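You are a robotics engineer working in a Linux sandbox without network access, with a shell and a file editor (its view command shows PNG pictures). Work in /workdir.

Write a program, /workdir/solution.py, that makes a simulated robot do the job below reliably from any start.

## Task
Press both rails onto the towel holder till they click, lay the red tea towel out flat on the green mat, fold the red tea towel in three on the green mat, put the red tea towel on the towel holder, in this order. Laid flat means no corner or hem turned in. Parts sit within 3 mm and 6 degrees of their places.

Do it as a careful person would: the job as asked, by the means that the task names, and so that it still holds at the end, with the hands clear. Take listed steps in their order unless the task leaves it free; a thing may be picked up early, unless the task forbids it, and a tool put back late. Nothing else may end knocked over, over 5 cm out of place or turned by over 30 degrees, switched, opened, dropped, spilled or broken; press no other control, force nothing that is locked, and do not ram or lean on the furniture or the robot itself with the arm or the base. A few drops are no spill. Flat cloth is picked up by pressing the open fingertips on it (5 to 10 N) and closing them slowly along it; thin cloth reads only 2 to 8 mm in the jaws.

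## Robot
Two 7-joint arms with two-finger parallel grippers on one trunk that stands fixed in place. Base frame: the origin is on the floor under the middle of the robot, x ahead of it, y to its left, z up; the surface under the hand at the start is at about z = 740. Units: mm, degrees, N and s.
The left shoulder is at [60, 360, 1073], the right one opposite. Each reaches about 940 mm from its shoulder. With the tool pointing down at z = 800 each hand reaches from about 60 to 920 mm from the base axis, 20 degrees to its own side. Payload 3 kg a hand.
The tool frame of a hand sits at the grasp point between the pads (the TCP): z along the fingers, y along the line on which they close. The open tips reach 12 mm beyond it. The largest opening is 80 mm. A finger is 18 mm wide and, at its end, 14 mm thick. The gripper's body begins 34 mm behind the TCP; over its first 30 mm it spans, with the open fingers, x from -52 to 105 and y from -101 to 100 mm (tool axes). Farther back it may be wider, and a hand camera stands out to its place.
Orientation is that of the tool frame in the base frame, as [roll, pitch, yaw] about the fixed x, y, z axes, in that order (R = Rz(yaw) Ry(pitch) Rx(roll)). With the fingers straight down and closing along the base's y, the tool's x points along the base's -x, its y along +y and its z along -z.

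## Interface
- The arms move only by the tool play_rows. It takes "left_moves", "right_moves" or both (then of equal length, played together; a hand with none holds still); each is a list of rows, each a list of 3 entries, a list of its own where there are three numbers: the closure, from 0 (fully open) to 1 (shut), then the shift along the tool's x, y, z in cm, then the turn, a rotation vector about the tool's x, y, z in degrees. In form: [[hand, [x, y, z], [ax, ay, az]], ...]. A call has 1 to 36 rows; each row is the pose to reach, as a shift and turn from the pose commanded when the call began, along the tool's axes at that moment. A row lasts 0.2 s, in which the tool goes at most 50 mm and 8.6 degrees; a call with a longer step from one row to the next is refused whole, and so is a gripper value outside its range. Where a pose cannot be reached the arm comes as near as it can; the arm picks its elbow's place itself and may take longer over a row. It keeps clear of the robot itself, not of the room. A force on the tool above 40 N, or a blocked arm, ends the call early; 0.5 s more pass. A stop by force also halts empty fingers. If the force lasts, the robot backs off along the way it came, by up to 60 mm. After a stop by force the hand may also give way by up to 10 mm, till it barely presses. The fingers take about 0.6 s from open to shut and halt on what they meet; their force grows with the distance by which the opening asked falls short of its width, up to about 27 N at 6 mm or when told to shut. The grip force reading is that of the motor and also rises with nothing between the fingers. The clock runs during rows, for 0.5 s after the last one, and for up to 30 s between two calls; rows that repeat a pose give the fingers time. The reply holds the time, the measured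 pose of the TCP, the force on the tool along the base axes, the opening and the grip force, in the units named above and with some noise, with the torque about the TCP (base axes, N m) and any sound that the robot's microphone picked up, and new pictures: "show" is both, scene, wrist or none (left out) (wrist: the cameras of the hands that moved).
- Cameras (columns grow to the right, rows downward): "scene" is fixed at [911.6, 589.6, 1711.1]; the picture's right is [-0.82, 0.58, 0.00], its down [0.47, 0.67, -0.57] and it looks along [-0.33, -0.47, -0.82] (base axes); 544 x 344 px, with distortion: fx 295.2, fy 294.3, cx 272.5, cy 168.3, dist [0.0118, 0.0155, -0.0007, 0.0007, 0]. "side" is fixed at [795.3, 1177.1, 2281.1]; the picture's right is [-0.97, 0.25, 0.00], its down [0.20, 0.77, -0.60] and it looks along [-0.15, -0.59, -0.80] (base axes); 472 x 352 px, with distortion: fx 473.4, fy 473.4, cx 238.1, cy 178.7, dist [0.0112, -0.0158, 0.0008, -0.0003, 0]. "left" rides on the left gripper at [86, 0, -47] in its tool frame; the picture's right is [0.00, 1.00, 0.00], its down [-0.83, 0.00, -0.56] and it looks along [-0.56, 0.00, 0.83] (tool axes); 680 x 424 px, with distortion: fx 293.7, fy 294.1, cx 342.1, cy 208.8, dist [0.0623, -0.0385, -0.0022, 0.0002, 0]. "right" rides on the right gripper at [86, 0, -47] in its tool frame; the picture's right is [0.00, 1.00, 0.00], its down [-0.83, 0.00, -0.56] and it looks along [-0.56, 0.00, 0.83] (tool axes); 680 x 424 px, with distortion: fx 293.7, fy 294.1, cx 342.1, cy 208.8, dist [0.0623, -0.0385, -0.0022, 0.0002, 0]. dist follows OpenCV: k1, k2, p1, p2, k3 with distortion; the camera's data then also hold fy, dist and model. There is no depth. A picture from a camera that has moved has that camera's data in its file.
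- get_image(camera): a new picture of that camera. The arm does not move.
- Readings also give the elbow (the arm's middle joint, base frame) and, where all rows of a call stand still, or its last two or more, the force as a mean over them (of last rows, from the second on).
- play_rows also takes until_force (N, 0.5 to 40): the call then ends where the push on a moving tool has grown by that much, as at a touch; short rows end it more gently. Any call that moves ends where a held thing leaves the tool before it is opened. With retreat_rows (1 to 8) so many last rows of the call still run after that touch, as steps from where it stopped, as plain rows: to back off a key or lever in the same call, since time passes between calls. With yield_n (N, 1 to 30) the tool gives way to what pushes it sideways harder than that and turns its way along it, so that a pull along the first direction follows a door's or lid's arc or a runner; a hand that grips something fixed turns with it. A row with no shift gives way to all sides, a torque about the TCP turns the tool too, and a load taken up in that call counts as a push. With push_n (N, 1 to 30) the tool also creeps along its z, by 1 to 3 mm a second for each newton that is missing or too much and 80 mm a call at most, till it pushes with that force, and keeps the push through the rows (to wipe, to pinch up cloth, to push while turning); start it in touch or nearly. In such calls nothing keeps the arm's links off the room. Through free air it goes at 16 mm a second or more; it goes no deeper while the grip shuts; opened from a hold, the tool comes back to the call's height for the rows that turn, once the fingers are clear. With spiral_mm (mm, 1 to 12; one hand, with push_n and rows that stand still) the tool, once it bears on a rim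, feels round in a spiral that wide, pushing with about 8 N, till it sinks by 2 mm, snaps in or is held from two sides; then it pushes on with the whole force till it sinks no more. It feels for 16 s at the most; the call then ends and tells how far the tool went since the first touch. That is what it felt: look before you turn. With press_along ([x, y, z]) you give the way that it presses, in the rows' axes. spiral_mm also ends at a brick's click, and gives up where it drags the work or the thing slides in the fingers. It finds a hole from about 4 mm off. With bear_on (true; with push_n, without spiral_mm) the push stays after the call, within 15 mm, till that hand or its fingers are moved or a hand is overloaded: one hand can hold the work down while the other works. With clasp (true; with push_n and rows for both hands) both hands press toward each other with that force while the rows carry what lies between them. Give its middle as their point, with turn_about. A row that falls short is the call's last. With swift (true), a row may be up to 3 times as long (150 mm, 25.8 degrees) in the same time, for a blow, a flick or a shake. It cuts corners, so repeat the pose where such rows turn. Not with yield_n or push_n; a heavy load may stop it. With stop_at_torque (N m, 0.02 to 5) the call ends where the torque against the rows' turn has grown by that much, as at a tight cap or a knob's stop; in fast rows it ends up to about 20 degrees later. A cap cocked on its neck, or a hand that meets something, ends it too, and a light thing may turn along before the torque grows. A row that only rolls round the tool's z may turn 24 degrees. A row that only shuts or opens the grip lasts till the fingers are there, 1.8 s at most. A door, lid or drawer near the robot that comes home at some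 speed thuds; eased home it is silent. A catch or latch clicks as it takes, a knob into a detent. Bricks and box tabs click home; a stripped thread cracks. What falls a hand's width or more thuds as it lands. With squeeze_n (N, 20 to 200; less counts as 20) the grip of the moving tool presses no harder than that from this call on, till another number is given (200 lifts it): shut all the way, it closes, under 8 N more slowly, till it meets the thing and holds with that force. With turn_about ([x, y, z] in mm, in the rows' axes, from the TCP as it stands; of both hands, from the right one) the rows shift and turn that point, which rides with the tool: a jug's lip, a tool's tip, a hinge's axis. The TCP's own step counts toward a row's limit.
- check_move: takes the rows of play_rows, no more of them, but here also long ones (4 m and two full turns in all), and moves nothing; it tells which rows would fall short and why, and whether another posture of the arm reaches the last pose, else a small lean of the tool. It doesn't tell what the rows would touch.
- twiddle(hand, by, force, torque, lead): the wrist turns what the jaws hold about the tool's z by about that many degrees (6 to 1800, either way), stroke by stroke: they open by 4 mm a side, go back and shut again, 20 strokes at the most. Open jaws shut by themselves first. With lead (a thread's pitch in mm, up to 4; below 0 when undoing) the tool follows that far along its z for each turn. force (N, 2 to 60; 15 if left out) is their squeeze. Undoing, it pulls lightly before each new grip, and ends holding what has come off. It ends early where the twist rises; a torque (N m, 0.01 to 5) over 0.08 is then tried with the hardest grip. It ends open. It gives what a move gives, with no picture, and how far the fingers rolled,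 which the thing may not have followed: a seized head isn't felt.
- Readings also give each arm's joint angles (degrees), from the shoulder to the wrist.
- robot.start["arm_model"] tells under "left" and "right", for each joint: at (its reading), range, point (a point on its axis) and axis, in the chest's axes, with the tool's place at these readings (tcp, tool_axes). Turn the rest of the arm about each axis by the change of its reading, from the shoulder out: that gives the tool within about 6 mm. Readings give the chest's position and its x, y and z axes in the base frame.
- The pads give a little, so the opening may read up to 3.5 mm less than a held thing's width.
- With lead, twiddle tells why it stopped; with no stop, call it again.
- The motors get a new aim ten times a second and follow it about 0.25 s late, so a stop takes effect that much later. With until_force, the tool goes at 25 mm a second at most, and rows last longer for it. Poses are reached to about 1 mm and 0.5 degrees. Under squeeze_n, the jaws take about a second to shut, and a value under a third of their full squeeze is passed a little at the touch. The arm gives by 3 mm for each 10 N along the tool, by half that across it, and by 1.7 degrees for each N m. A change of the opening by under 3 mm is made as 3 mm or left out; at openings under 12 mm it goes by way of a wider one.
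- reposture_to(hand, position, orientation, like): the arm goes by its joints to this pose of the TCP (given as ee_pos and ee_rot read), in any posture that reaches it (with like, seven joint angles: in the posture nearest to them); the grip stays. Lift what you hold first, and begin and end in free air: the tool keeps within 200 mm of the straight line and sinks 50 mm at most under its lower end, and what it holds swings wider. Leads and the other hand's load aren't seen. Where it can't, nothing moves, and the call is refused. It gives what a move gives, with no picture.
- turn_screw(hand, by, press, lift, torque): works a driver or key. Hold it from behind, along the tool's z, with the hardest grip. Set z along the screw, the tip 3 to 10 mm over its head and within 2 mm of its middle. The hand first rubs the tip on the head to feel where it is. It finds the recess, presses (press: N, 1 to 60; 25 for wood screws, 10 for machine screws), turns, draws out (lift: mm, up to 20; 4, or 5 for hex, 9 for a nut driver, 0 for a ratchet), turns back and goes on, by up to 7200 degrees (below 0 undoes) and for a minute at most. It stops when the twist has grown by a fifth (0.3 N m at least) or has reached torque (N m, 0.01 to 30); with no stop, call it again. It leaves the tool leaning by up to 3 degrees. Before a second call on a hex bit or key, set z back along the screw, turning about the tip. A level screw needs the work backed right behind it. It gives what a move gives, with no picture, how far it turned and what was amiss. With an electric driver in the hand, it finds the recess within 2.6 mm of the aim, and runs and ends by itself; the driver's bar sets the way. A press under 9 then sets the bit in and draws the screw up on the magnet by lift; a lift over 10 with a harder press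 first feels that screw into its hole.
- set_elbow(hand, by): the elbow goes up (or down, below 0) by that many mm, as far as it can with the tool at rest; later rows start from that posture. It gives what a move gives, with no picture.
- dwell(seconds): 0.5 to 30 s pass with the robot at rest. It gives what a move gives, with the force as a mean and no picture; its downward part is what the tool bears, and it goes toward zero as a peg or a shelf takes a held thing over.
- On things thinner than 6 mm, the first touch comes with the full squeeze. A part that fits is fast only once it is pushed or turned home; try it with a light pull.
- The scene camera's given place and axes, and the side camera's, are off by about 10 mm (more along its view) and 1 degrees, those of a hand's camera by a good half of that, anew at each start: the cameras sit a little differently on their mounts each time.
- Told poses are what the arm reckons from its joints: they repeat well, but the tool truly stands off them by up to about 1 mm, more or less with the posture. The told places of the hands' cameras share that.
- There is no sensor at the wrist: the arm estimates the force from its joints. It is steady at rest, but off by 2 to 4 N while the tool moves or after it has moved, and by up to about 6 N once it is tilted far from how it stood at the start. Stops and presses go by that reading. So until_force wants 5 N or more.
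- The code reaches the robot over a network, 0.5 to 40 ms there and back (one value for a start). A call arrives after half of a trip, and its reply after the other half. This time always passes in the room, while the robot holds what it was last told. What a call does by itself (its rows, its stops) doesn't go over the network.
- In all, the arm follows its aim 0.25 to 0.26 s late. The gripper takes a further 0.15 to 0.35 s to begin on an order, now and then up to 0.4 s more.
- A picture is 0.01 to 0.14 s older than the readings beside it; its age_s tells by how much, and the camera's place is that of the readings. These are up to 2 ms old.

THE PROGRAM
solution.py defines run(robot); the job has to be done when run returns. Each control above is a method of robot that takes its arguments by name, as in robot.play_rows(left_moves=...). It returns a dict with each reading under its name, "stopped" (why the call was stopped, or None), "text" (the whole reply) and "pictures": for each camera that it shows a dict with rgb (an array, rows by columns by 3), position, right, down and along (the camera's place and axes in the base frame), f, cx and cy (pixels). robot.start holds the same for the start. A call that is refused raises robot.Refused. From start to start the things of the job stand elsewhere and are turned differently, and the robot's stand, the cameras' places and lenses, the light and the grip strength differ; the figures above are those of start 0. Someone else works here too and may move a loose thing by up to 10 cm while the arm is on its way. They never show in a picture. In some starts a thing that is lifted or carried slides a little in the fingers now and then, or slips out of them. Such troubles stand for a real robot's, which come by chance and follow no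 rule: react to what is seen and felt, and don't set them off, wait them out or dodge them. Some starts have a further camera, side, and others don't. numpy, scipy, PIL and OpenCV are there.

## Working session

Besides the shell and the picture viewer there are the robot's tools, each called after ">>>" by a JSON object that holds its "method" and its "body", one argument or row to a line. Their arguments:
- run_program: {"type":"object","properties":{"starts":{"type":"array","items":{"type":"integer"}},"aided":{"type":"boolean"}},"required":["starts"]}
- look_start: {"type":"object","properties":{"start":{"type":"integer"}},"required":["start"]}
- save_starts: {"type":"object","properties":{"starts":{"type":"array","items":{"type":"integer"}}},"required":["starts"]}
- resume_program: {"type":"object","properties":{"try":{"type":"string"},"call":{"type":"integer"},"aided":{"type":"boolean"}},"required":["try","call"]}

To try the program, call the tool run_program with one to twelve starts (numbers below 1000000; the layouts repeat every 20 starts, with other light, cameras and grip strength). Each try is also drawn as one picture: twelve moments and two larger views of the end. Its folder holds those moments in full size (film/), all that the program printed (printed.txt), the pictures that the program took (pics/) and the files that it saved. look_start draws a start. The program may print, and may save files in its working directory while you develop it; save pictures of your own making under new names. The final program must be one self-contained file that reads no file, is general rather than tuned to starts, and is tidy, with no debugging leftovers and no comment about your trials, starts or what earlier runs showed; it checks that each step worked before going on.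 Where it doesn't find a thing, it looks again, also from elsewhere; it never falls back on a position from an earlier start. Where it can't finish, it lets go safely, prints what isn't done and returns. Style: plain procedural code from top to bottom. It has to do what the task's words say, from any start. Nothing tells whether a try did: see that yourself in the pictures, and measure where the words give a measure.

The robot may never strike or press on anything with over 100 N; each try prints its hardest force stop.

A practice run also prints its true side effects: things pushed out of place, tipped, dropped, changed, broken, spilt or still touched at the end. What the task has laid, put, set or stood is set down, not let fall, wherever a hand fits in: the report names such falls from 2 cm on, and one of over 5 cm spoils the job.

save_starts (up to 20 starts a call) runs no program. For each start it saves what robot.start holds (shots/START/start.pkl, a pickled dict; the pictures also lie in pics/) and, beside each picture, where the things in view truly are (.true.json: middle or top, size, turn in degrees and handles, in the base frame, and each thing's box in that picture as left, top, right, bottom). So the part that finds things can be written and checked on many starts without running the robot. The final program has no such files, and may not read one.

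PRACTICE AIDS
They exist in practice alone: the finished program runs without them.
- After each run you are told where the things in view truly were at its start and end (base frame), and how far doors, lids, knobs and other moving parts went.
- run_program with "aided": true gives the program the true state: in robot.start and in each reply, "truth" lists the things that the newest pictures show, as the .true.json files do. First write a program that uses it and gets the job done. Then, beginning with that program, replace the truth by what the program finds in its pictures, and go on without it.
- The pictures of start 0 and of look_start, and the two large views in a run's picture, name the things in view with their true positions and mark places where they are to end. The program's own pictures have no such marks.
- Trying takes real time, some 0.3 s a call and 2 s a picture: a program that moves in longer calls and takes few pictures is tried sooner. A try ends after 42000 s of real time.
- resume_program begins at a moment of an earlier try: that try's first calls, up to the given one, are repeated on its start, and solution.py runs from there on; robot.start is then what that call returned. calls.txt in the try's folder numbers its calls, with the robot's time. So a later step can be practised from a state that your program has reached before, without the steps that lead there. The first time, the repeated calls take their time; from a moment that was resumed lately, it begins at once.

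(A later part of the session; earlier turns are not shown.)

View /tmp/a.png

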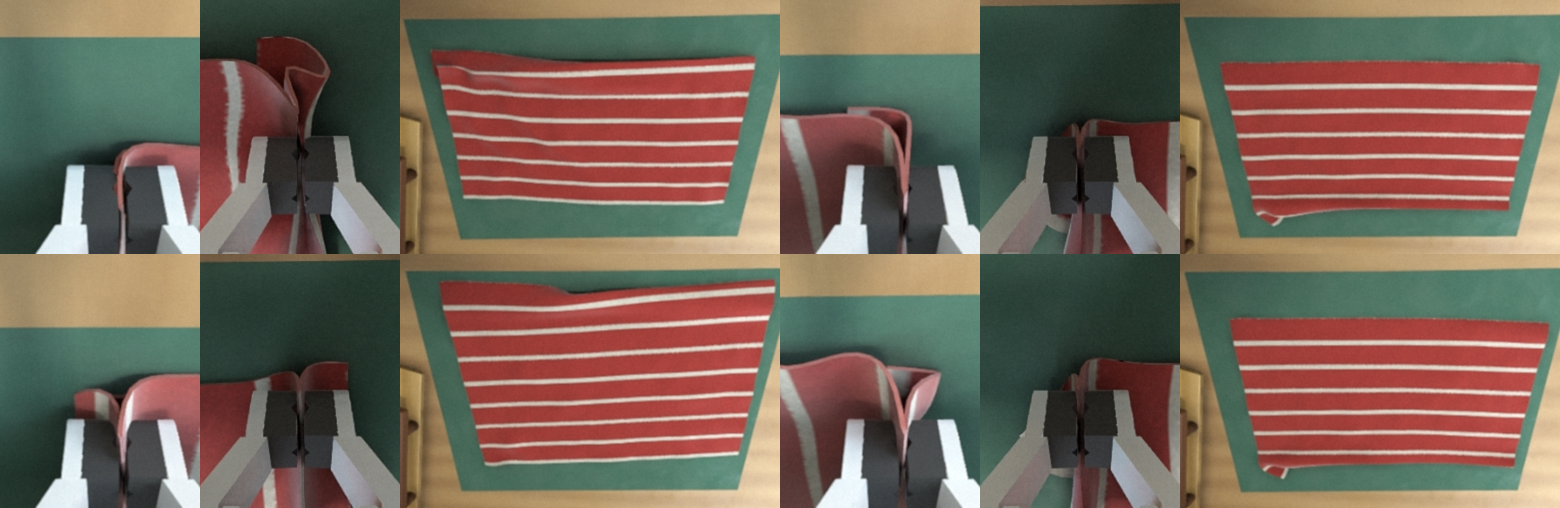

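```bash
cd /workdir; ls; wc -l src/*; cat src/10_head.py src/20_motion.py
```

```text
__pycache__
build.sh
dev
pics
runs
shots
solution.py
src
start0
   65 src/10_head.py
  267 src/20_motion.py
  240 src/30_vision.py
  305 src/40_rails.py
  216 src/50_cloth_vision.py
  301 src/60_cloth.py
   60 src/90_run.py
 1454 total
"""Mounts the rails on the towel holder, spreads and folds the tea towel, and lays it on the holder.

Lengths are in mm and angles in degrees, in the robot's base frame.
"""
import itertools

import cv2
import numpy as np
from scipy.optimize import least_squares
from scipy.spatial.transform import Rotation

TABLE = 740.0
MAT = (340.0, 510.0, 0.0)           # sizes: along a thing's own axis, across it, height
BOARD = (310.0, 220.0, 14.0)
BAR = (220.0, 18.0, 18.0)
BOARD_TOP = TABLE + BOARD[2]
FOOT = 30.0                         # a rail's bar stands on two feet of this height
BAR_HEIGHT = BOARD_TOP + FOOT + BAR[2] / 2
SEAT = 100.0                        # from the holder's axis to a row of pegs
FEELING = [(0, 0, 0), (0, 1.7, 0), (0, -1.7, 0), (1.7, 0, 0), (-1.7, 0, 0), (0, 0, 1), (0, 0, -1), (1.7, 1.7, 0),
           (-1.7, -1.7, 0), (1.7, -1.7, 0), (-1.7, 1.7, 0), (0, 3.4, 0), (0, -3.4, 0), (3.4, 0, 0), (-3.4, 0, 0)]
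FEET = 70.0                         # from a rail's middle to its feet
WALL = 640.0                        # how far the table reaches to the right of the mat's middle
FRONT = 215.0                       # and how far toward the robot
FROM_INSIDE = 80.0                  # yaws round this one keep the right wrist away from the wall
LONG, SHORT = 450.0, 280.0          # the towel's hems
FOLDING = [(-10, 298), (160, 140), (112, 127), (68, 92), (42, 50), (33, 23)]      # from the lowest hem: onward, up
ONE_LAYER = 3.9                     # the most that the jaws read on a single layer of cloth
RED = -1.15                         # tint level below which the towel begins
HANDS = ('left', 'right')
CAMERAS_OUT = {'left': -90, 'right': 90}      # yaws of two hands that hold cloth side by side
SHOULDER = {'left': np.array([60.0, 360.0, 1073.0]), 'right': np.array([60.0, -360.0, 1073.0])}
USUAL_POSTURE = {'left': [-20, -25, 0, 140, 0, 65, -20], 'right': [0, -25, 0, 140, 0, 65, 0]}

state = {}                          # latest readings, grip orders and camera corrections


# ---------------------------------------------------------------- geometry

def unit(v):
    v = np.asarray(v, float)
    return v / max(np.linalg.norm(v), 1e-9)


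def heading(v):
    return float(np.degrees(np.arctan2(v[1], v[0])))


def way(angle):
    return np.array([np.cos(np.radians(angle)), np.sin(np.radians(angle))])


def nearest_turn(angle, wanted, period=180):
    return (angle - wanted + period / 2) % period - period / 2 + wanted


def at(xy, z):
    return np.array([xy[0], xy[1], z], float)


def down(yaw=0.0, pitch=0.0, roll=0.0):
    """Fingers down, the camera's side away from `yaw`; pitch tips the fingers back under the camera."""
    return Rotation.from_euler('ZYX', [yaw, pitch, roll], degrees=True).as_matrix() @ np.diag([-1.0, 1.0, -1.0])


# ---------------------------------------------------------------- moving

def pose(hand):
    readings = state['readings']
    return (np.array(readings[hand + '_ee_pos'], float),
            Rotation.from_euler('xyz', readings[hand + '_ee_rot'], degrees=True).as_matrix())


def gap(hand):
    return state['readings'][hand + '_width']


def holds(*hands):
    return all(gap(hand) > 1.0 and state['opening'][hand] == 0 for hand in hands)


def spare_reach(hand, position, axes):
    """How much farther the arm could stretch or fold at this pose of the tool."""
    arm = position - 207 * axes[:, 2] - SHOULDER[hand]
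    along = arm @ axes[:, 2]
    wrist = np.hypot(np.linalg.norm(arm - along * axes[:, 2]) - 88, along)
    return min(705 - wrist, wrist - 255)


def easy_yaw(hand, xy):
    """The yaw at which the wrist is near the middle of its range."""
    return heading(xy[:2] - SHOULDER[hand][:2]) + (-30 if hand == 'left' else 30)


def within_turn(hand, xy, yaw):
    return abs(nearest_turn(yaw - easy_yaw(hand, xy), 0, 360)) < 148


def yaw_of(axes):
    return heading(axes[:2, 1]) - 90


def spun(axes, angle):
    return Rotation.from_euler('z', angle, degrees=True).as_matrix() @ axes


def leanings(hand, position, yaw):
    """Poses with the fingers down but pointing more and more outward or inward."""
    outward = unit(position[:2] - SHOULDER[hand][:2])
    return [(position, Rotation.from_rotvec([lean * outward[1], -lean * outward[0], 0], degrees=True).as_matrix() @ down(yaw))
            for lean in sorted(range(-30, 46, 5), key=abs)]


def over_rails(xy, yaw, camera_side=116):
    """Whether the gripper's body, out to that far on the camera's side, is over a rail with the fingers at these places."""
    over = np.zeros(np.size(xy) // 2, bool)
    for rail, along in itertools.product(state['rails'], np.linspace(-BAR[0] / 2, BAR[0] / 2, 9)):
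        offset = np.reshape(xy, (-1, 2)) - rail['xy'] - along * way(rail['yaw'])
        over |= (offset @ way(yaw) > -64) & (offset @ way(yaw) < camera_side) & (np.abs(offset @ way(yaw + 90)) < 113)
    return over


def pitchings(hand, position, yaw):
    """Poses with the fingertips level and the hand pitched more and more, as far as table and rails allow."""
    cramped = position[2] < 780 and over_rails(position[:2], yaw)[0]
    return [(position, down(yaw, pitch)) for pitch in (0, -5, 5, -10, 10, -15, 15, -19, 20, 25, 30) if pitch > 15 or not cramped]


def arm_shape(hand, position, axes):
    """The wrist's bend at this pose with the elbow up, and rows of middle and radius that stand for arm and gripper."""
    flange = position - 207 * axes[:, 2]
    arm = flange - SHOULDER[hand]
    outward = unit(arm - (arm @ axes[:, 2]) * axes[:, 2])
    wrist = flange - 88 * outward
    line, length = unit(wrist - SHOULDER[hand]), np.clip(np.linalg.norm(wrist - SHOULDER[hand]), 150, 715)
    along = (327 ** 2 - 393 ** 2 + length ** 2) / (2 * length)
    elbow = SHOULDER[hand] + along * line + np.sqrt(327 ** 2 - along ** 2) * unit([0, 0, 1] - line[2] * line)
    inner = np.cross(axes[:, 2], outward) * (1 if hand == 'left' else -1)
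    balls = [(elbow + s * (wrist - elbow) + aside * inner, radius) for s, aside, radius in
             ((0, 0, 70), (0.2, 0, 62), (0.4, 15, 62), (0.55, 65, 42), (0.7, 80, 38), (0.85, 80, 42), (1, 80, 52), (1, 0, 52))]
    balls += [(position - back * axes[:, 2], 46) for back in (115, 160, 205, 250)]
    balls += [(position + axes @ [x, y, -62], 35) for x, y in ((0, -70), (0, -25), (0, 25), (0, 70), (72, 0), (-22, 0))]
    return (heading([(wrist - elbow) @ axes[:, 2], (wrist - elbow) @ outward]) - 12,
            np.array([np.r_[middle, radius] for middle, radius in balls]))


def arm_gap(one, other):
    return (np.linalg.norm(one[:, None, :3] - other[:, :3], axis=2) - one[:, None, 3] - other[:, 3]).min()


def easiest(options):
    """Of each hand's poses the first that lie within reach and keep the arms apart, and by how much they miss that.

    A nearly straight wrist is avoided too, since the forearm may roll over there.
    """
    rated = [[(min(spare_reach(hand, *option) - 8, 0), rank, *arm_shape(hand, *option), option)
              for rank, option in enumerate(poses)] for hand, poses in options.items()]
    best = None
    for choice in itertools.product(*rated):
        misses, ranks, bends, balls, poses = zip(*choice)
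        miss = sum(misses) + (min(arm_gap(*balls) - 35, 0) if len(balls) == 2 else 0)
        merit = miss - 0.1 * sum(ranks) + 0.1 * sum(min(bend - 14, 0) for bend in bends)
        if best is None or merit > best[0]:
            best = merit, dict(zip(options, poses)), -miss
    return best[1:]


def leaning(hand, position, yaw):
    return easiest({hand: leanings(hand, position, yaw)})[0][hand]


def pitched(hand, position, yaw):
    return easiest({hand: pitchings(hand, position, yaw)})[0][hand]


def play(robot, rows, **options):
    """Plays rows of (position, axes, opening) in the base frame, one list for each hand that moves."""
    moves = {}
    for hand, poses in rows.items():
        start, axes = pose(hand)
        moves[hand + '_moves'] = [[float(1 - opening / 80), ((position - start) @ axes / 10).tolist(),
                                   Rotation.from_matrix(axes.T @ turned).as_rotvec(degrees=True).tolist()]
                                  for position, turned, opening in poses]
    reply = state['readings'] = robot.play_rows(**moves, **options)
    for hand, poses in rows.items():
        state['opening'][hand] = poses[-1][2]
    heard = ' '.join(line for line in reply['text'].splitlines() if line.startswith('heard'))
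    state['clicks'] += 'snap' in heard or 'click' in heard
    state['pops'] += 'pop' in heard
    return not reply['stopped']


def travel(robot, step=45, rest=0, **named):
    """Takes hands through equally many waypoints (position, axes[, opening]); False if it was stopped."""
    routes = {hand: named.pop(hand) for hand in HANDS if hand in named}
    last = {hand: pose(hand) + (state['opening'][hand],) for hand in routes}
    rows = {hand: [] for hand in routes}
    for goals in zip(*routes.values()):
        goals = {hand: (tuple(goal) + last[hand][2:])[:3] for hand, goal in zip(routes, goals)}
        shifts = {hand: goal[0] - last[hand][0] for hand, goal in goals.items()}
        turns = {hand: Rotation.from_matrix(last[hand][1].T @ goal[1]).as_rotvec() for hand, goal in goals.items()}
        count = int(0.99 + max(max(np.linalg.norm(shifts[hand]) / step, np.degrees(np.linalg.norm(turns[hand])) / 8)
                               for hand in routes))
        for hand, goal in goals.items():
            rows[hand] += [(last[hand][0] + s * shifts[hand],
                            last[hand][1] @ Rotation.from_rotvec(s * turns[hand]).as_matrix(), goal[2])
                           for s in np.arange(1, count + 1) / count]
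        last = goals
    rows = {hand: poses + [last[hand]] * max(rest, not poses) for hand, poses in rows.items()}
    if not play(robot, {hand: poses[:36] for hand, poses in rows.items()}, **named):
        return False
    remaining = {hand: poses[36:] for hand, poses in rows.items() if len(poses) > 36}
    return not remaining or travel(robot, 49, **remaining, **named)


def lift_off(robot, hands):
    """Takes the fingertips off what they press on, slowly at first so that it doesn't spring."""
    here = {hand: pose(hand) + (state['opening'][hand],) for hand in hands}
    play(robot, {hand: [(position + [0, 0, rise], axes, opening) for rise in (1.5, 3, 5, 12, 40, 80)]
                 for hand, (position, axes, opening) in here.items()})


def let_go(robot, hands, opening=50, rise=70):
    here = {hand: pose(hand) for hand in hands}
    play(robot, {hand: [(position, axes, opening)] for hand, (position, axes) in here.items()})
    travel(robot, **{hand: [(position + [0, 0, 15], axes), (position + [0, 0, rise], axes)]
                     for hand, (position, axes) in here.items()})


def press_and_slide(robot, touch, axes, shift, opening, force):
    """Presses the right fingertips on a thing and slides it over the table."""
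    if not go_alone(robot, 'right', (touch + [0, 0, 90], axes, opening)):
        return
    travel(robot, right=[(touch + [0, 0, 12], axes)])
    travel(robot, step=4, until_force=6, right=[(touch - [0, 0, 8], axes)])
    position = pose('right')[0]
    steps = np.r_[0, 0, 0, np.linspace(0, 1, 2 + min(int(np.linalg.norm(shift) / 10), 28)), 1, 1]
    play(robot, {'right': [(position + s * at(shift, 0), axes, opening) for s in steps]}, push_n=force)
    lift_off(robot, ['right'])


def parked(hand):
    return at((400, 480 if hand == 'left' else -370), 1060), down(0, 10), 14


def viewpoint(hand, xy, yaw, height):
    """The pose from which the hand's camera sees a place on the table past the nearly shut fingers."""
    for pitch in range(23, -26, -4):
        axes = down(yaw, pitch)
        sight = axes @ [-0.39, 0, 0.92]
        position = at(xy, TABLE) + sight * height / sight[2] - axes @ [86, 0, -47]
        if spare_reach(hand, position, axes) > 10:
            break
    return position, axes, 14


def raise_elbow(robot, hand):
    """Brings an elbow that has swung out sideways back over the arm."""
    outward = unit(pose(hand)[0][:2] - SHOULDER[hand][:2])
    elbow = np.array(state['readings'][hand + '_elbow'])[:2] - SHOULDER[hand][:2]
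    if abs(elbow @ [-outward[1], outward[0]]) > 140:
        state['readings'] = robot.set_elbow(hand=hand, by=250)


def unroll(robot, hand):
    """Parks an empty hand by way of its joints if its forearm has rolled over; True if it did."""
    if abs(state['readings'][hand + '_joint angles'][4]) < 115 or holds(hand):
        return False
    position, axes = pose(hand)
    travel(robot, **{hand: [(at(position, max(position[2], 900)), axes, 14)]})
    position, axes, _ = parked(hand)
    try:
        state['readings'] = robot.reposture_to(hand=hand, position=position.tolist(), like=USUAL_POSTURE[hand],
                                               orientation=Rotation.from_matrix(axes).as_euler('xyz', degrees=True).tolist())
    except robot.Refused:
        return False
    return True


def drawn_apart(places):
    """The two hands' places, moved out to their own sides till one arm can pass the other."""
    left, right = places['left'], places['right']
    low = min(right[1], max((left[1] + right[1]) / 2 - 170, -400))
    return {hand: np.array([max(places[hand][0], 370), y, places[hand][2]])
            for hand, y in zip(HANDS, (max(left[1], low + 340), low))}


def route_between(goals):
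    """Waypoints to one pose for each hand: above the rails, clear of each other and with the wrists within their range."""
    starts = {hand: at(pose(hand)[0], max(pose(hand)[0][2], 850)) for hand in goals}
    leaving, nearing = starts, {hand: at(goal[0], max(goal[0][2], 850)) for hand, goal in goals.items()}
    if len(goals) == 2:
        leaving, nearing = drawn_apart(leaving), drawn_apart(nearing)
    routes = {}
    for hand, goal in goals.items():
        position, axes = pose(hand)
        turn = (nearest_turn(yaw_of(goal[1]), easy_yaw(hand, goal[0]), 360)
                - nearest_turn(yaw_of(axes), easy_yaw(hand, position), 360))
        halfway = Rotation.from_matrix([spun(axes, turn / 2), spun(goal[1], -turn / 2)]).mean().as_matrix()
        routes[hand] = [(starts[hand], axes), (leaving[hand], axes), ((leaving[hand] + nearing[hand]) / 2, halfway, goal[2]),
                        (nearing[hand], goal[1]), goal]
    return routes


def go(robot, **goals):
    """Moves empty hands to one pose each; False if they didn't get there."""
    for _ in range(2):
        arrived = travel(robot, rest=1, **route_between(goals))
        for hand in goals:
            raise_elbow(robot, hand)
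        if not any([unroll(robot, hand) for hand in goals]):
            break
    return arrived and all(np.linalg.norm(pose(hand)[0] - goal[0]) < 25 for hand, goal in goals.items())


def go_alone(robot, hand, goal):
    """Moves one hand to a pose while the other, unless it holds something, stands aside."""
    other = HANDS[hand == 'left']
    if holds(other) or np.linalg.norm(pose(other)[0] - parked(other)[0]) < 30:
        return go(robot, **{hand: goal})
    return go(robot, **{hand: goal, other: parked(other)})


def photo(robot, hand):
    return make_view(robot.get_image(camera=hand)['pictures'][hand], hand, *pose(hand), gap(hand))


def look(robot, hand, xy, yaw, height):
    go_alone(robot, hand, viewpoint(hand, xy, yaw, height))
    return photo(robot, hand)
```

```bash
cd /workdir; cat src/30_vision.py src/40_rails.py
```

```text
# ---------------------------------------------------------------- pictures

def camera(view, correction=None):
    """Place and axes of a hand camera, with the error of its mount taken out."""
    error = state['mount'][view['hand']] if correction is None else correction
    axes = np.array([view['right'], view['down'], view['along']], float)
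    return view['position'] + error[:3] @ axes, Rotation.from_rotvec(error[3:], degrees=True).as_matrix() @ axes


def project(view, points, correction=None):
    place, axes = camera(view, correction)
    q = (np.reshape(points, (-1, 3)) - place) @ axes.T
    depth = np.maximum(q[:, 2], 0.5 * np.hypot(q[:, 0], q[:, 1]) + 1e-6)
    x, y = q[:, 0] / depth, q[:, 1] / depth
    k1, k2, p1, p2, k3 = view['dist']
    r2 = np.minimum(x * x + y * y, 2.2)
    stretch = 1 + k1 * r2 + k2 * r2 ** 2 + k3 * r2 ** 3
    u = view['f'] * (x * stretch + 2 * p1 * x * y + p2 * (r2 + 2 * x * x)) + view['cx']
    v = view['fy'] * (y * stretch + p1 * (r2 + 2 * y * y) + 2 * p2 * x * y) + view['cy']
    return np.c_[u, v]


def sample(image, pixels):
    pixels = np.asarray(pixels, np.float32)
    return cv2.remap(image, pixels[..., 0], pixels[..., 1], cv2.INTER_LINEAR,
                     borderMode=cv2.BORDER_CONSTANT, borderValue=(np.nan,) * 3)


def make_view(picture, hand, position, axes, width):
    """Adds `tint`, a green-against-magenta index that shade leaves alone, blank where the fingers show."""
    view = dict(picture, hand=hand)
    view.setdefault('fy', view['f'])
    view.setdefault('dist', np.zeros(5))
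    logs = np.log(cv2.GaussianBlur(np.asarray(view['rgb'], np.float32), (0, 0), 0.7) + 4)
    hidden = np.zeros(logs.shape[:2], np.uint8)
    for side in (1, -1):
        finger = np.array([[x, side * (width / 2 + y), z] for x in (-10, 10) for y, z in
                           ((-1, 12), (15, 12), (-1, -36), (30, -36))])
        hull = cv2.convexHull(project(view, position + finger @ axes.T).astype(np.int32))
        cv2.fillConvexPoly(hidden, hull, 1)
    logs[cv2.dilate(hidden, np.ones((25, 25))) > 0] = np.nan
    view['logs'] = logs
    view['tint'] = 2 * logs[..., 1] - logs[..., 0] - logs[..., 2]
    return view


def plan_grid(low, high, step):
    xs, ys = np.arange(low[0], high[0], step), np.arange(low[1], high[1], step)
    return np.stack(np.meshgrid(xs, ys, indexing='ij'), -1)


def plan(view, layer, grid, z):
    """A layer of the picture as seen from straight above, true for what lies at height z."""
    points = np.concatenate([grid, np.full(grid.shape[:2] + (1,), z)], -1)
    return sample(view[layer], project(view, points).reshape(grid.shape))


def smooth(image):
    return cv2.GaussianBlur(image, (3, 3), 0)


def disc(size):
    return cv2.getStructuringElement(cv2.MORPH_ELLIPSE, (size, size))


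def blobs(mask, least):
    """Masks of the connected patches of at least that many cells, the largest first."""
    count, labels, stats, _ = cv2.connectedComponentsWithStats(mask.astype(np.uint8))
    order = sorted(range(1, count), key=lambda k: -stats[k, 4])
    return [labels == k for k in order if stats[k, 4] >= least]


def learn_tints(view):
    """Notes the tints of table and mat, which set the scale for this camera."""
    tint = plan(view, 'tint', plan_grid((330, -500), (780, 500), 5), TABLE)
    tint = tint[np.isfinite(tint)]
    green = np.median(tint[tint > np.percentile(tint, 95) - 0.15])
    wood = tint[np.abs(tint - (green - 0.37)) < 0.08]
    if len(wood) < 0.1 * len(tint):
        return False
    state['tints'][view['hand']] = np.median(wood), green
    return True


def levels(view, grid, z):
    """Tint from above on the scale of table 0 and mat 1: the board is 0.3, a rail -0.6, the towel -2."""
    wood, green = state['tints'][view['hand']]
    return (plan(view, 'tint', grid, z) - wood) / (green - wood)


# ---------------------------------------------------------------- rigid things

def make_box(xy, z, yaw, size, edge, swell):
    """`edge` is 1 where the tint falls on leaving the thing, -1 where it rises, 0 where it may do either.

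    `swell` is by how many pixels blur makes the thing look larger than it is.
    """
    return {'xy': np.array(xy, float), 'z': z, 'yaw': yaw, 'size': np.array(size), 'edge': edge, 'swell': swell}


def box_points(box, local):
    turn = np.array([way(box['yaw']), way(box['yaw'] + 90)])
    return np.c_[box['xy'] + local[:, :2] @ turn, box['z'] + local[:, 2]]


def find_edges(view, box, reach):
    """Points of the box's outline, the pixels where the picture has an edge near them, and its normals."""
    corners = np.array([[a, b, c] for a in (-.5, .5) for b in (-.5, .5) for c in (-.5, .5)]) * box['size']
    place, _ = camera(view)
    rays = box_points(box, corners) - place
    ring = corners[cv2.convexHull((1000 * rays[:, :2] / rays[:, 2:]).astype(np.float32), returnPoints=False)[:, 0]]
    local, onward = [], []
    for a, b in zip(ring, np.roll(ring, -1, 0)):
        length = np.linalg.norm(b - a)
        if length > 10 and abs(b[2] - a[2]) < 1:
            for s in np.linspace(5, length - 5, max(int(length / 7), 5)):
                local.append(a + (b - a) * s / length)
                onward.append((b - a) / length)
    local, onward = np.array(local), np.array(onward)
    pixels = project(view, box_points(box, local))
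    along = project(view, box_points(box, local + onward)) - pixels
    along /= np.maximum(np.linalg.norm(along, axis=1, keepdims=True), 1e-9)
    normals = along[:, ::-1] * [1, -1]
    inward = project(view, box_points(box, 0.98 * local)) - pixels
    normals *= -np.sign(np.sum(normals * inward, 1, keepdims=True))
    steps = np.arange(-reach - 2, reach + 2.1, 0.5)
    profile = np.mean([sample(view['tint'], (pixels + k * along)[:, None] + steps[None, :, None] * normals[:, None])
                       for k in (-2, -1, 0, 1, 2)], 0)
    fall = profile[:, :-6] - profile[:, 6:]
    fall = np.nan_to_num(fall * box['edge'] if box['edge'] else np.abs(fall))
    best = np.clip(fall.argmax(1), 1, fall.shape[1] - 2)
    rows = np.arange(len(best))
    before, peak, after = (fall[rows, best + k] for k in (-1, 0, 1))
    offset = steps[3:-3][best] + 0.25 * (before - after) / np.minimum(before - 2 * peak + after, -1e-6)
    wood, green = state['tints'][view['hand']]
    good = np.isfinite(profile).all(1) & (peak >= np.maximum(before, after))
    good &= peak > (0.22 if box['edge'] else 0.07) * (green - wood)
    if box['edge'] >= 0:
        good &= np.nan_to_num(profile).min(1) > wood - 0.3 * (green - wood)
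    return local[good], (pixels + offset[:, None] * normals)[good], normals[good]


def fit_boxes(views, boxes, reaches, calibrate=False, free_height=False):
    """Moves the boxes, and the camera's mount if asked, till their outlines meet the edges in the views."""
    hand = views[0]['hand']
    for reach in reaches:
        seen = [(view, k) + find_edges(view, box, reach) for view in views for k, box in enumerate(boxes)]
        mount = state['mount'][hand]

        def moved(x, k):
            box, change = boxes[k], x[6 + 5 * k:]
            return dict(box, xy=box['xy'] + change[:2], yaw=box['yaw'] + change[2],
                        z=box['z'] + change[3] * free_height, swell=box['swell'] + change[4] * free_height)

        def misses(x, view, k, local, pixels, normals):
            box = moved(x, k)
            shown = project(view, box_points(box, local), mount + x[:6] * calibrate)
            return np.sum((shown - pixels) * normals, 1) + box['swell']

        def residuals(x):
            priors = [(mount + x[:6]) * calibrate / [5, 5, 5, 0.6, 0.6, 0.6], x * 0.01]
            return np.concatenate([misses(x, *s) for s in seen] + priors)

        x = least_squares(residuals, np.zeros(6 + 5 * len(boxes)), loss='cauchy', f_scale=max(reach / 6, 0.7),
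                          max_nfev=25).x
        support = [sum(int(np.sum(np.abs(misses(x, *s)) < 1.5)) for s in seen if s[1] == k) for k in range(len(boxes))]
        fitted = [moved(x, k) for k in range(len(boxes))]
        for box, new, count in zip(boxes, fitted, support):
            box.update(new, support=count * 7 / (2 * len(views) * (box['size'][0] + box['size'][1])))
        state['mount'][hand] = mount + x[:6] * calibrate


def best_rectangle(image, contrast, grid, size, yaws):
    """Share of its rim that shows, place and yaw of the rectangle at whose rim the image falls off most evenly."""
    step = grid[1, 0, 0] - grid[0, 0, 0]
    slope = np.nan_to_num(2 * np.array(np.gradient(image)))
    slope = (slope / np.maximum(np.hypot(*slope), contrast)).astype(np.float32)
    half = int(np.hypot(size[0], size[1]) / 2 / step) + 2
    cells = plan_grid((-half, -half), (half + 1, half + 1), 1) * step
    best = (-np.inf, None, None)
    for yaw in yaws:
        along, across = cells @ way(yaw), cells @ way(yaw + 90)
        past_end, past_side = np.abs(along) - size[0] / 2, np.abs(across) - size[1] / 2
        rim = np.abs(np.maximum(past_end, past_side)) < step
        outward = np.where((past_end > past_side)[..., None], np.sign(along)[..., None] * way(yaw),
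                           np.sign(across)[..., None] * way(yaw + 90))
        score = -sum(cv2.filter2D(slope[k], -1, outward[..., k] * rim / rim.sum(), borderType=cv2.BORDER_CONSTANT)
                     for k in (0, 1))
        cell = np.unravel_index(score.argmax(), score.shape)
        if score[cell] > best[0]:
            best = (score[cell], grid[cell], yaw)
    return best


def spot_mat(views):
    grid = plan_grid((150, -650), (950, 650), 6)
    green = np.fmax.reduce([np.clip(levels(view, grid, TABLE), 0.45, 0.8) for view in views])
    score, xy, yaw = best_rectangle(smooth(green), 0.15, grid, MAT, np.arange(-20, 21, 2.0))
    return make_box(xy, TABLE, yaw, MAT, 1, -0.5) if score > 0.3 else None


def spot_board(view):
    grid = plan_grid((150, -900), (1000, 350), 4)
    level = levels(view, grid, BOARD_TOP)
    rails, green = (cv2.dilate(mask.astype(np.uint8), disc(3)) > 0 for mask in (level < -0.3, level > 0.65))
    level[green], level[rails] = 0, np.nan
    score, xy, yaw = best_rectangle(np.maximum(smooth(level), 0), 0.08, grid, BOARD, np.arange(0, 180, 3.0))
    return make_box(xy, BOARD_TOP - BOARD[2] / 2, yaw, BOARD, 0, 0.6) if score > 0.33 else None


def spot_rails(view, around):
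    """The rails' bars near a place; `feet` is the way to which a bar that lies on its side has its feet."""
    grid = plan_grid(around - 330, around + 330, 1.5)
    level = levels(view, grid, BAR_HEIGHT)
    cloth = cv2.dilate(cv2.morphologyEx((level < RED).astype(np.uint8), cv2.MORPH_CLOSE, disc(11)), disc(5))
    dark = cv2.morphologyEx(((level < -0.28) & (cloth == 0)).astype(np.uint8), cv2.MORPH_OPEN, disc(5))
    rails = []
    for blob in blobs(dark, 800):
        points = grid[cv2.morphologyEx(blob.astype(np.uint8), cv2.MORPH_OPEN, disc(7)) > 0]
        if not 600 < len(points) < 4200:
            continue
        axis = np.linalg.eigh(np.cov(points.T))[1][:, 1]
        side = np.array([-axis[1], axis[0]])
        along, across = points @ axis, points @ side
        xy = axis * (along.min() + along.max()) / 2 + side * np.median(across)
        past_ends = xy + np.outer([-1, 1], axis) * (np.ptp(along) / 2 + 7)
        if not 160 < np.ptp(along) < 250 or np.ptp(across) > 70 or np.isnan(levels(view, past_ends[None], BAR_HEIGHT)).any():
            continue
        place, _ = camera(view)
        scale = (BAR[0] + 2.5) / np.ptp(along)
        rough = make_box(place[:2] + (xy - place[:2]) * scale, place[2] + (BAR_HEIGHT - place[2]) * scale,
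                         heading(axis), BAR, -1, -0.7)
        rough['feet'] = side * np.sign(across.mean() - np.median(across))
        fine = dict(rough)
        fit_boxes([view], [fine], (6, 3), free_height=True)
        agreed = fine['support'] > 0.7 and np.linalg.norm(fine['xy'] - rough['xy']) < 5 and abs(fine['z'] - rough['z']) < 13
        rail = dict(fine, z=(fine['z'] + rough['z']) / 2) if agreed else rough
        if TABLE - 5 < rail['z'] < BAR_HEIGHT + 25:
            rails.append(rail)
    return rails
# ---------------------------------------------------------------- finding the workplace

def survey(robot):
    """Finds mat and holder, and learns from their edges how each hand's camera sits."""
    for x, spread_y in ((520, 280), (430, 200), (620, 330)):
        go(robot, left=viewpoint('left', (x, spread_y), 0, 480), right=viewpoint('right', (x, -spread_y), 0, 480))
        views = {hand: [photo(robot, hand)] for hand in HANDS}
        if all([learn_tints(views[hand][0]) for hand in HANDS]):
            mat, board = spot_mat([views[hand][0] for hand in HANDS]), spot_board(views['right'][0])
            if mat and board:
                break
    else:
        return False
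    beside = mat['xy'] + [0, 190]
    for turn, height, left_yaw in ((0, 400, -85), (90, 330, 35)):
        go(robot, left=viewpoint('left', beside, left_yaw, 320),
           right=viewpoint('right', board['xy'], nearest_turn(board['yaw'] + turn, FROM_INSIDE), height))
        for hand in HANDS:
            views[hand].append(photo(robot, hand))
    latest = spot_board(views['right'][-1])
    unmoved = latest and np.linalg.norm(latest['xy'] - board['xy']) < 22
    fit_boxes(views['right'], [mat, latest] if unmoved else [mat], (16, 8, 4), calibrate=True)
    fit_boxes(views['left'], [dict(mat)], (16, 8, 4), calibrate=True)
    state['mat'], state['board'], state['rails'] = mat, latest or board, []
    return True


def board_under(rails):
    """Where the board is if both rails stand in their places on it, since they hide its sides then."""
    if len(rails) != 2:
        return None
    yaw = (rails[0]['yaw'] + nearest_turn(rails[1]['yaw'], rails[0]['yaw'])) / 2
    apart = rails[0]['xy'] - rails[1]['xy']
    if abs(apart @ way(yaw)) > 8 or abs(np.linalg.norm(apart) - 2 * SEAT) > 9 or abs(yaw - rails[0]['yaw']) > 2:
        return None
    return dict(state['board'], xy=(rails[0]['xy'] + rails[1]['xy']) / 2, yaw=yaw)


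def look_at_holder(robot):
    """Measures the board and the rails on or beside it anew; False if the board can't be seen from anywhere."""
    settled = 0
    for turn, height in ((90, 355), (90, 385), (0, 450), (90, 500), (90, 370)):
        known = state['board']
        view = look(robot, 'right', known['xy'], nearest_turn(known['yaw'] + turn, FROM_INSIDE), height)
        rails = spot_rails(view, known['xy'])
        board = board_under(rails)
        if not board:
            board = spot_board(view)
            if not board:
                continue
            fit_boxes([view], [board], (8, 4))
        board['yaw'] = nearest_turn(board['yaw'], known['yaw'])
        state['board'] = board
        if np.linalg.norm(board['xy'] - known['xy']) < 20:
            state['rails'], settled = rails, settled + 1
            if len(rails) == 2 or settled == 3:
                break
    return settled > 0


# ---------------------------------------------------------------- the rails

def on_board(xy):
    """A place along and across the holder's axis."""
    board = state['board']
    return (xy - board['xy']) @ np.array([way(board['yaw']), way(board['yaw'] + 90)]).T


def surface(xy):
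    return BOARD_TOP if np.all(np.abs(on_board(xy)) < np.array(BOARD[:2]) / 2) else TABLE


def stands(rail):
    """Whether the bar is as high as it is on its feet."""
    return rail['z'] > surface(rail['xy']) + FOOT - 1


def seat_of(rail):
    """1 or -1 for a rail that stands at one of its two places, else 0."""
    along, across = on_board(rail['xy'])
    skew = nearest_turn(rail['yaw'] - state['board']['yaw'], 0)
    there = abs(along) < 12 and abs(abs(across) - SEAT) < 10 and abs(skew) < 6 and stands(rail)
    return int(np.sign(across)) if there else 0


def room_at_wall(xy, yaw):
    """The gap between the wall and the body of a gripper that stands there."""
    body = [xy[1] - x * way(yaw)[1] + y * way(yaw + 90)[1] for x, y in ((-52, 0), (105, 0), (0, -104), (0, 104))]
    return min(body) - state['mat']['xy'][1] + WALL


def take_bar(robot, hand, rail, offset, yaw, z):
    """Grips a rail's bar from above, `offset` from its middle toward `yaw`, unless it has been moved."""
    xy, axes = rail['xy'] + offset * way(yaw), down(yaw)
    if room_at_wall(xy, yaw) < 0 or not go(robot, **{hand: (at(xy, 885), axes, 44)}):
        return False
    again = dict(rail)
    fit_boxes([photo(robot, hand)], [again], (14, 6))
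    shift = again['xy'] - rail['xy']
    if again['support'] < 0.2 or abs(shift @ way(yaw + 90)) > 6 or abs(shift @ way(yaw)) > 22:
        return False
    travel(robot, **{hand: [(at(xy, z + 28), axes)]})
    travel(robot, step=8, until_force=10, **{hand: [(at(xy, z), axes)]})
    if pose(hand)[0][2] < z + 4:
        play(robot, {hand: [(at(xy, z), axes, 0)]})
        if 14 < gap(hand) < 22:
            return True
    let_go(robot, [hand], 44)
    return False


def set_down(robot, hand, lowest):
    """Lowers what the hand holds till it bears, and tells the height reached."""
    position, axes = pose(hand)
    travel(robot, step=4, until_force=6, **{hand: [(at(position, lowest), axes)]})
    return pose(hand)[0][2]


def press_home(robot, clicks, forces):
    """Pushes the held rail straight down till there have been more than that many clicks."""
    for force in forces:
        if state['clicks'] == clicks and gap('right') > 10:
            play(robot, {'right': [pose('right') + (0,)] * 7}, push_n=force)


def mount_rail(robot, rail, side):
    """Sets a standing rail over one row of pegs, feels for them, and presses it home; True if it clicked."""
    board = state['board']
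    yaw = nearest_turn(rail['yaw'], easy_yaw('right', rail['xy']))
    seated = BAR_HEIGHT - 6
    if not take_bar(robot, 'right', rail, 0, yaw, seated - BOARD_TOP + surface(rail['xy'])):
        return False
    clicks = state['clicks']
    start, axes = pose('right')
    seat = board['xy'] + side * SEAT * way(board['yaw'] + 90)
    seat_yaw = nearest_turn(board['yaw'], yaw)
    height = seated + (36 if side * on_board(rail['xy'])[1] > 0 else 72)
    route = [(at(start, height), axes)]
    for along, across, turn in FEELING:
        xy, axes = seat + along * way(seat_yaw) + across * way(seat_yaw + 90), down(seat_yaw + turn)
        if travel(robot, step=25, rest=1, right=route + [(at(xy, height), axes)]) and gap('right') > 10:
            height = set_down(robot, 'right', seated - 18)
            sunk = height < seated + 6
            press_home(robot, clicks, (22, 30, 30) if sunk else (22,))
            if sunk or state['clicks'] > clicks:
                break
        if gap('right') < 10:
            break
        height = pose('right')[0][2] + 9
        route = [(at(pose('right')[0], height), axes)]
    else:
        beside = seat - side * 50 * way(board['yaw'] + 90)
        travel(robot, step=20, right=[(at(seat, height + 20), axes), (at(beside, height + 20), axes)])
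        set_down(robot, 'right', seated - 18)
    let_go(robot, ['right'], 44)
    return state['clicks'] > clicks


def stand_up(robot, rail):
    """Passes a rail that lies on its side to the left hand, which takes it from behind and stands it on the mat."""
    feet = heading(rail['feet'])
    yaw = nearest_turn(feet + 90, easy_yaw('right', rail['xy']))
    offset = -95 * np.sign(way(yaw) @ way(feet + 90))
    if not take_bar(robot, 'right', rail, offset, yaw, max(rail['z'], surface(rail['xy']) + 14)):
        return
    middle = np.array([min(state['mat']['xy'][0], 520) + 40, state['mat']['xy'][1] + 40, 860])
    tip = Rotation.from_euler('y', 30, degrees=True).as_matrix()
    giving = middle + [0, -95, 0], tip @ down(nearest_turn(yaw - feet, 0, 360))
    taking = Rotation.from_euler('y', -60, degrees=True).as_matrix() @ down(-90)
    grip = middle + [0, 95, 0]
    position, axes = pose('right')
    travel(robot, step=30, right=[(at(position, 845), axes), giving])
    if gap('right') > 10:
        travel(robot, left=[(grip - 110 * taking[:, 2] + [0, 90, 30], taking, 60), (grip - 60 * taking[:, 2], taking)])
        travel(robot, step=10, until_force=10, left=[(grip + 2 * taking[:, 2], taking)])
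        play(robot, {'left': [pose('left') + (0,)]})
    if gap('right') > 10 and not 14 < gap('left') < 22:
        play(robot, {'left': [pose('left') + (60,)]})
        travel(robot, left=[(grip - 80 * taking[:, 2], taking), parked('left')])
        travel(robot, step=30, right=[(at(position, 845), axes), (position + [0, 0, 10], axes)])
        set_down(robot, 'right', position[2] - 3)
        let_go(robot, ['right'], 44)
        return
    play(robot, {'right': [pose('right') + (60,)]})
    travel(robot, right=[(giving[0] - 70 * giving[1][:, 2], giving[1]), parked('right')])
    if gap('left') > 10:
        standing = TABLE + FOOT + BAR[2] / 2
        travel(robot, step=30, left=[(at(grip, 850), down(-90)), (at(grip, standing + 12), down(-90))])
        set_down(robot, 'left', standing - 10)
        let_go(robot, ['left'], 50)


def holder_reach():
    """How far the rails and the board stand out from the holder's middle along y."""
    extent = np.abs([way(state['board']['yaw'])[1], way(state['board']['yaw'] + 90)[1]])
    return extent @ [BAR[0] / 2, SEAT + BAR[1] / 2], extent @ BOARD[:2] / 2


def diagonals():
    """From the holder's middle to the two feet of one rail."""
    yaw = state['board']['yaw']
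    return np.array([along * FEET * way(yaw) + SEAT * way(yaw + 90) for along in (1, -1)])


def pull_plan(shift):
    """Of the two pulls along diagonals that add up to a shift, the handier one: start, way to the foot, pull, tool axes."""
    board, plans = state['board'], []
    for diagonal, share in zip(diagonals(), np.linalg.solve(diagonals().T, shift)):
        normal, pull = board['yaw'] + 90 * np.sign(share), share * diagonal
        start = board['xy'] + np.sign(share) * diagonal - 31 * way(normal)
        on_table = board['xy'][0] + pull[0] - state['mat']['xy'][0] + FRONT - 120
        for yaw, pitch in ((normal, -20), (normal + 180, 20)):
            room = min(min(room_at_wall(xy, yaw), spare_reach('right', at(xy, BOARD_TOP + 18), down(yaw, pitch)),
                           148 - abs(nearest_turn(yaw - easy_yaw('right', xy), 0, 360))) for xy in (start, start + pull))
            plans.append(((np.linalg.norm(pull) > 10, min(room, on_table)), (start, way(normal), pull, down(yaw, pitch))))
    return max(plans, key=lambda item: item[0])[1]


def slide_holder(robot, xy):
    """Draws the holder over the table by the foot of a rail, low down where that doesn't prise it off; True once seen at xy.

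    It follows the foot without turning if the pull runs along the line from its middle.
    """
    for _ in range(6):
        board = state['board']
        if np.linalg.norm(xy - board['xy']) < 18:
            break
        start, outward, pull, axes = pull_plan(xy - board['xy'])
        mounted = np.sign(outward @ way(board['yaw'] + 90)) in [seat_of(rail) for rail in state['rails']]
        start, foot = (at(start + along * outward, BOARD_TOP + 18) for along in (0, 12))
        if go_alone(robot, 'right', (at(start, 835), axes, 12 if mounted else 5)):
            travel(robot, step=8, until_force=8, right=[(start, axes)])
        if np.linalg.norm(pose('right')[0] - start) < 4:
            travel(robot, step=6, until_force=14, right=[(foot, axes), (foot + at(pull + 6 * unit(pull), 0), axes)])
            board['xy'] = board['xy'] + (pose('right')[0] - foot)[:2]
        position = pose('right')[0] - at(12 * outward, 0)
        travel(robot, step=20, right=[(position, axes), (at(position, 850), axes)])
        if not look_at_holder(robot):
            return False
    return np.linalg.norm(xy - state['board']['xy']) < 35


def slid_to(y):
    """A place for the holder at that y, along a diagonal as far as the table and the reach allow."""
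    x, diagonal = state['board']['xy'][0], max(diagonals(), key=lambda line: abs(line[1]))
    drifted = x + (y - state['board']['xy'][1]) * diagonal[0] / diagonal[1]
    return np.array([np.clip(drifted, min(x, state['mat']['xy'][0] - 50), max(x, 720)), y])


def draw_from_wall(robot, rail, distance):
    """Makes room beside a rail that has fallen by the wall, and slides it out to where it can be gripped."""
    if surface(rail['xy']) == TABLE:
        slide_holder(robot, slid_to(max(state['board']['xy'][1], state['mat']['xy'][1] - WALL + 430)))
    if room_at_wall(rail['xy'], -90) > -8:
        press_and_slide(robot, at(rail['xy'], surface(rail['xy']) + BAR[2] + 13), down(-90, -12), distance * way(90), 14, 6)


def look_for_rails(robot):
    """Both rails, on the holder or, failing that, with one of them on the mat or by the wall."""
    if look_at_holder(robot) and len(state['rails']) == 2:
        return state['rails']
    rails = []
    board, mat = state['board']['xy'], state['mat']['xy']
    for xy, yaw, height in ((board, 0, 400), (mat, 0, 400), (np.array([board[0], mat[1] - WALL + 160]), -60, 330)):
        for rail in spot_rails(look(robot, 'right', xy, yaw, height), xy) if len(rails) < 2 else []:
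            if all(np.linalg.norm(rail['xy'] - other['xy']) > 15 for other in rails):
                rails.append(rail)
    return rails


def mount_rails(robot):
    """Clicks both rails on, also if they slip or fall on the way; returns the holder's own place, or None."""
    clicked, home = set(), None
    for _ in range(14):
        rails = look_for_rails(robot)
        seats = [seat_of(rail) for rail in rails]
        if len(rails) == 2:
            clicked &= set(seats)
        if len(clicked) == 2:
            return state['board']['xy'] if home is None else home
        waiting = [(rail, seat) for rail, seat in zip(rails, seats) if seat not in clicked]
        if not waiting:
            continue
        rail, seat = max(waiting, key=lambda item: (stands(item[0]), item[1] != 0))
        room = min(room_at_wall(rail['xy'] + along * way(rail['yaw']), nearest_turn(rail['yaw'], easy_yaw('right', rail['xy'])))
                   for along in (-95, 95))
        if not stands(rail) and room < 0:
            home = state['board']['xy'] if home is None else home
            draw_from_wall(robot, rail, 25 - room)
        elif not stands(rail):
            stand_up(robot, rail)
        else:
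            others = [on_board(other['xy'])[1] for other in rails if other is not rail]
            side = seat or -sum(seats) or (1 if on_board(rail['xy'])[1] > np.mean(others or [0]) else -1)
            if mount_rail(robot, rail, side):
                clicked.add(side)
    return None


def clear_mat(robot):
    """Slides the holder away from the mat till the hands and the towel have room."""
    middle = state['mat']['xy'][1]
    rails, plate = holder_reach()
    y = max(min(middle - 335 - rails, middle - 265 - plate), middle - WALL + 24 + plate)
    return slide_holder(robot, slid_to(min(y, state['board']['xy'][1])))
```

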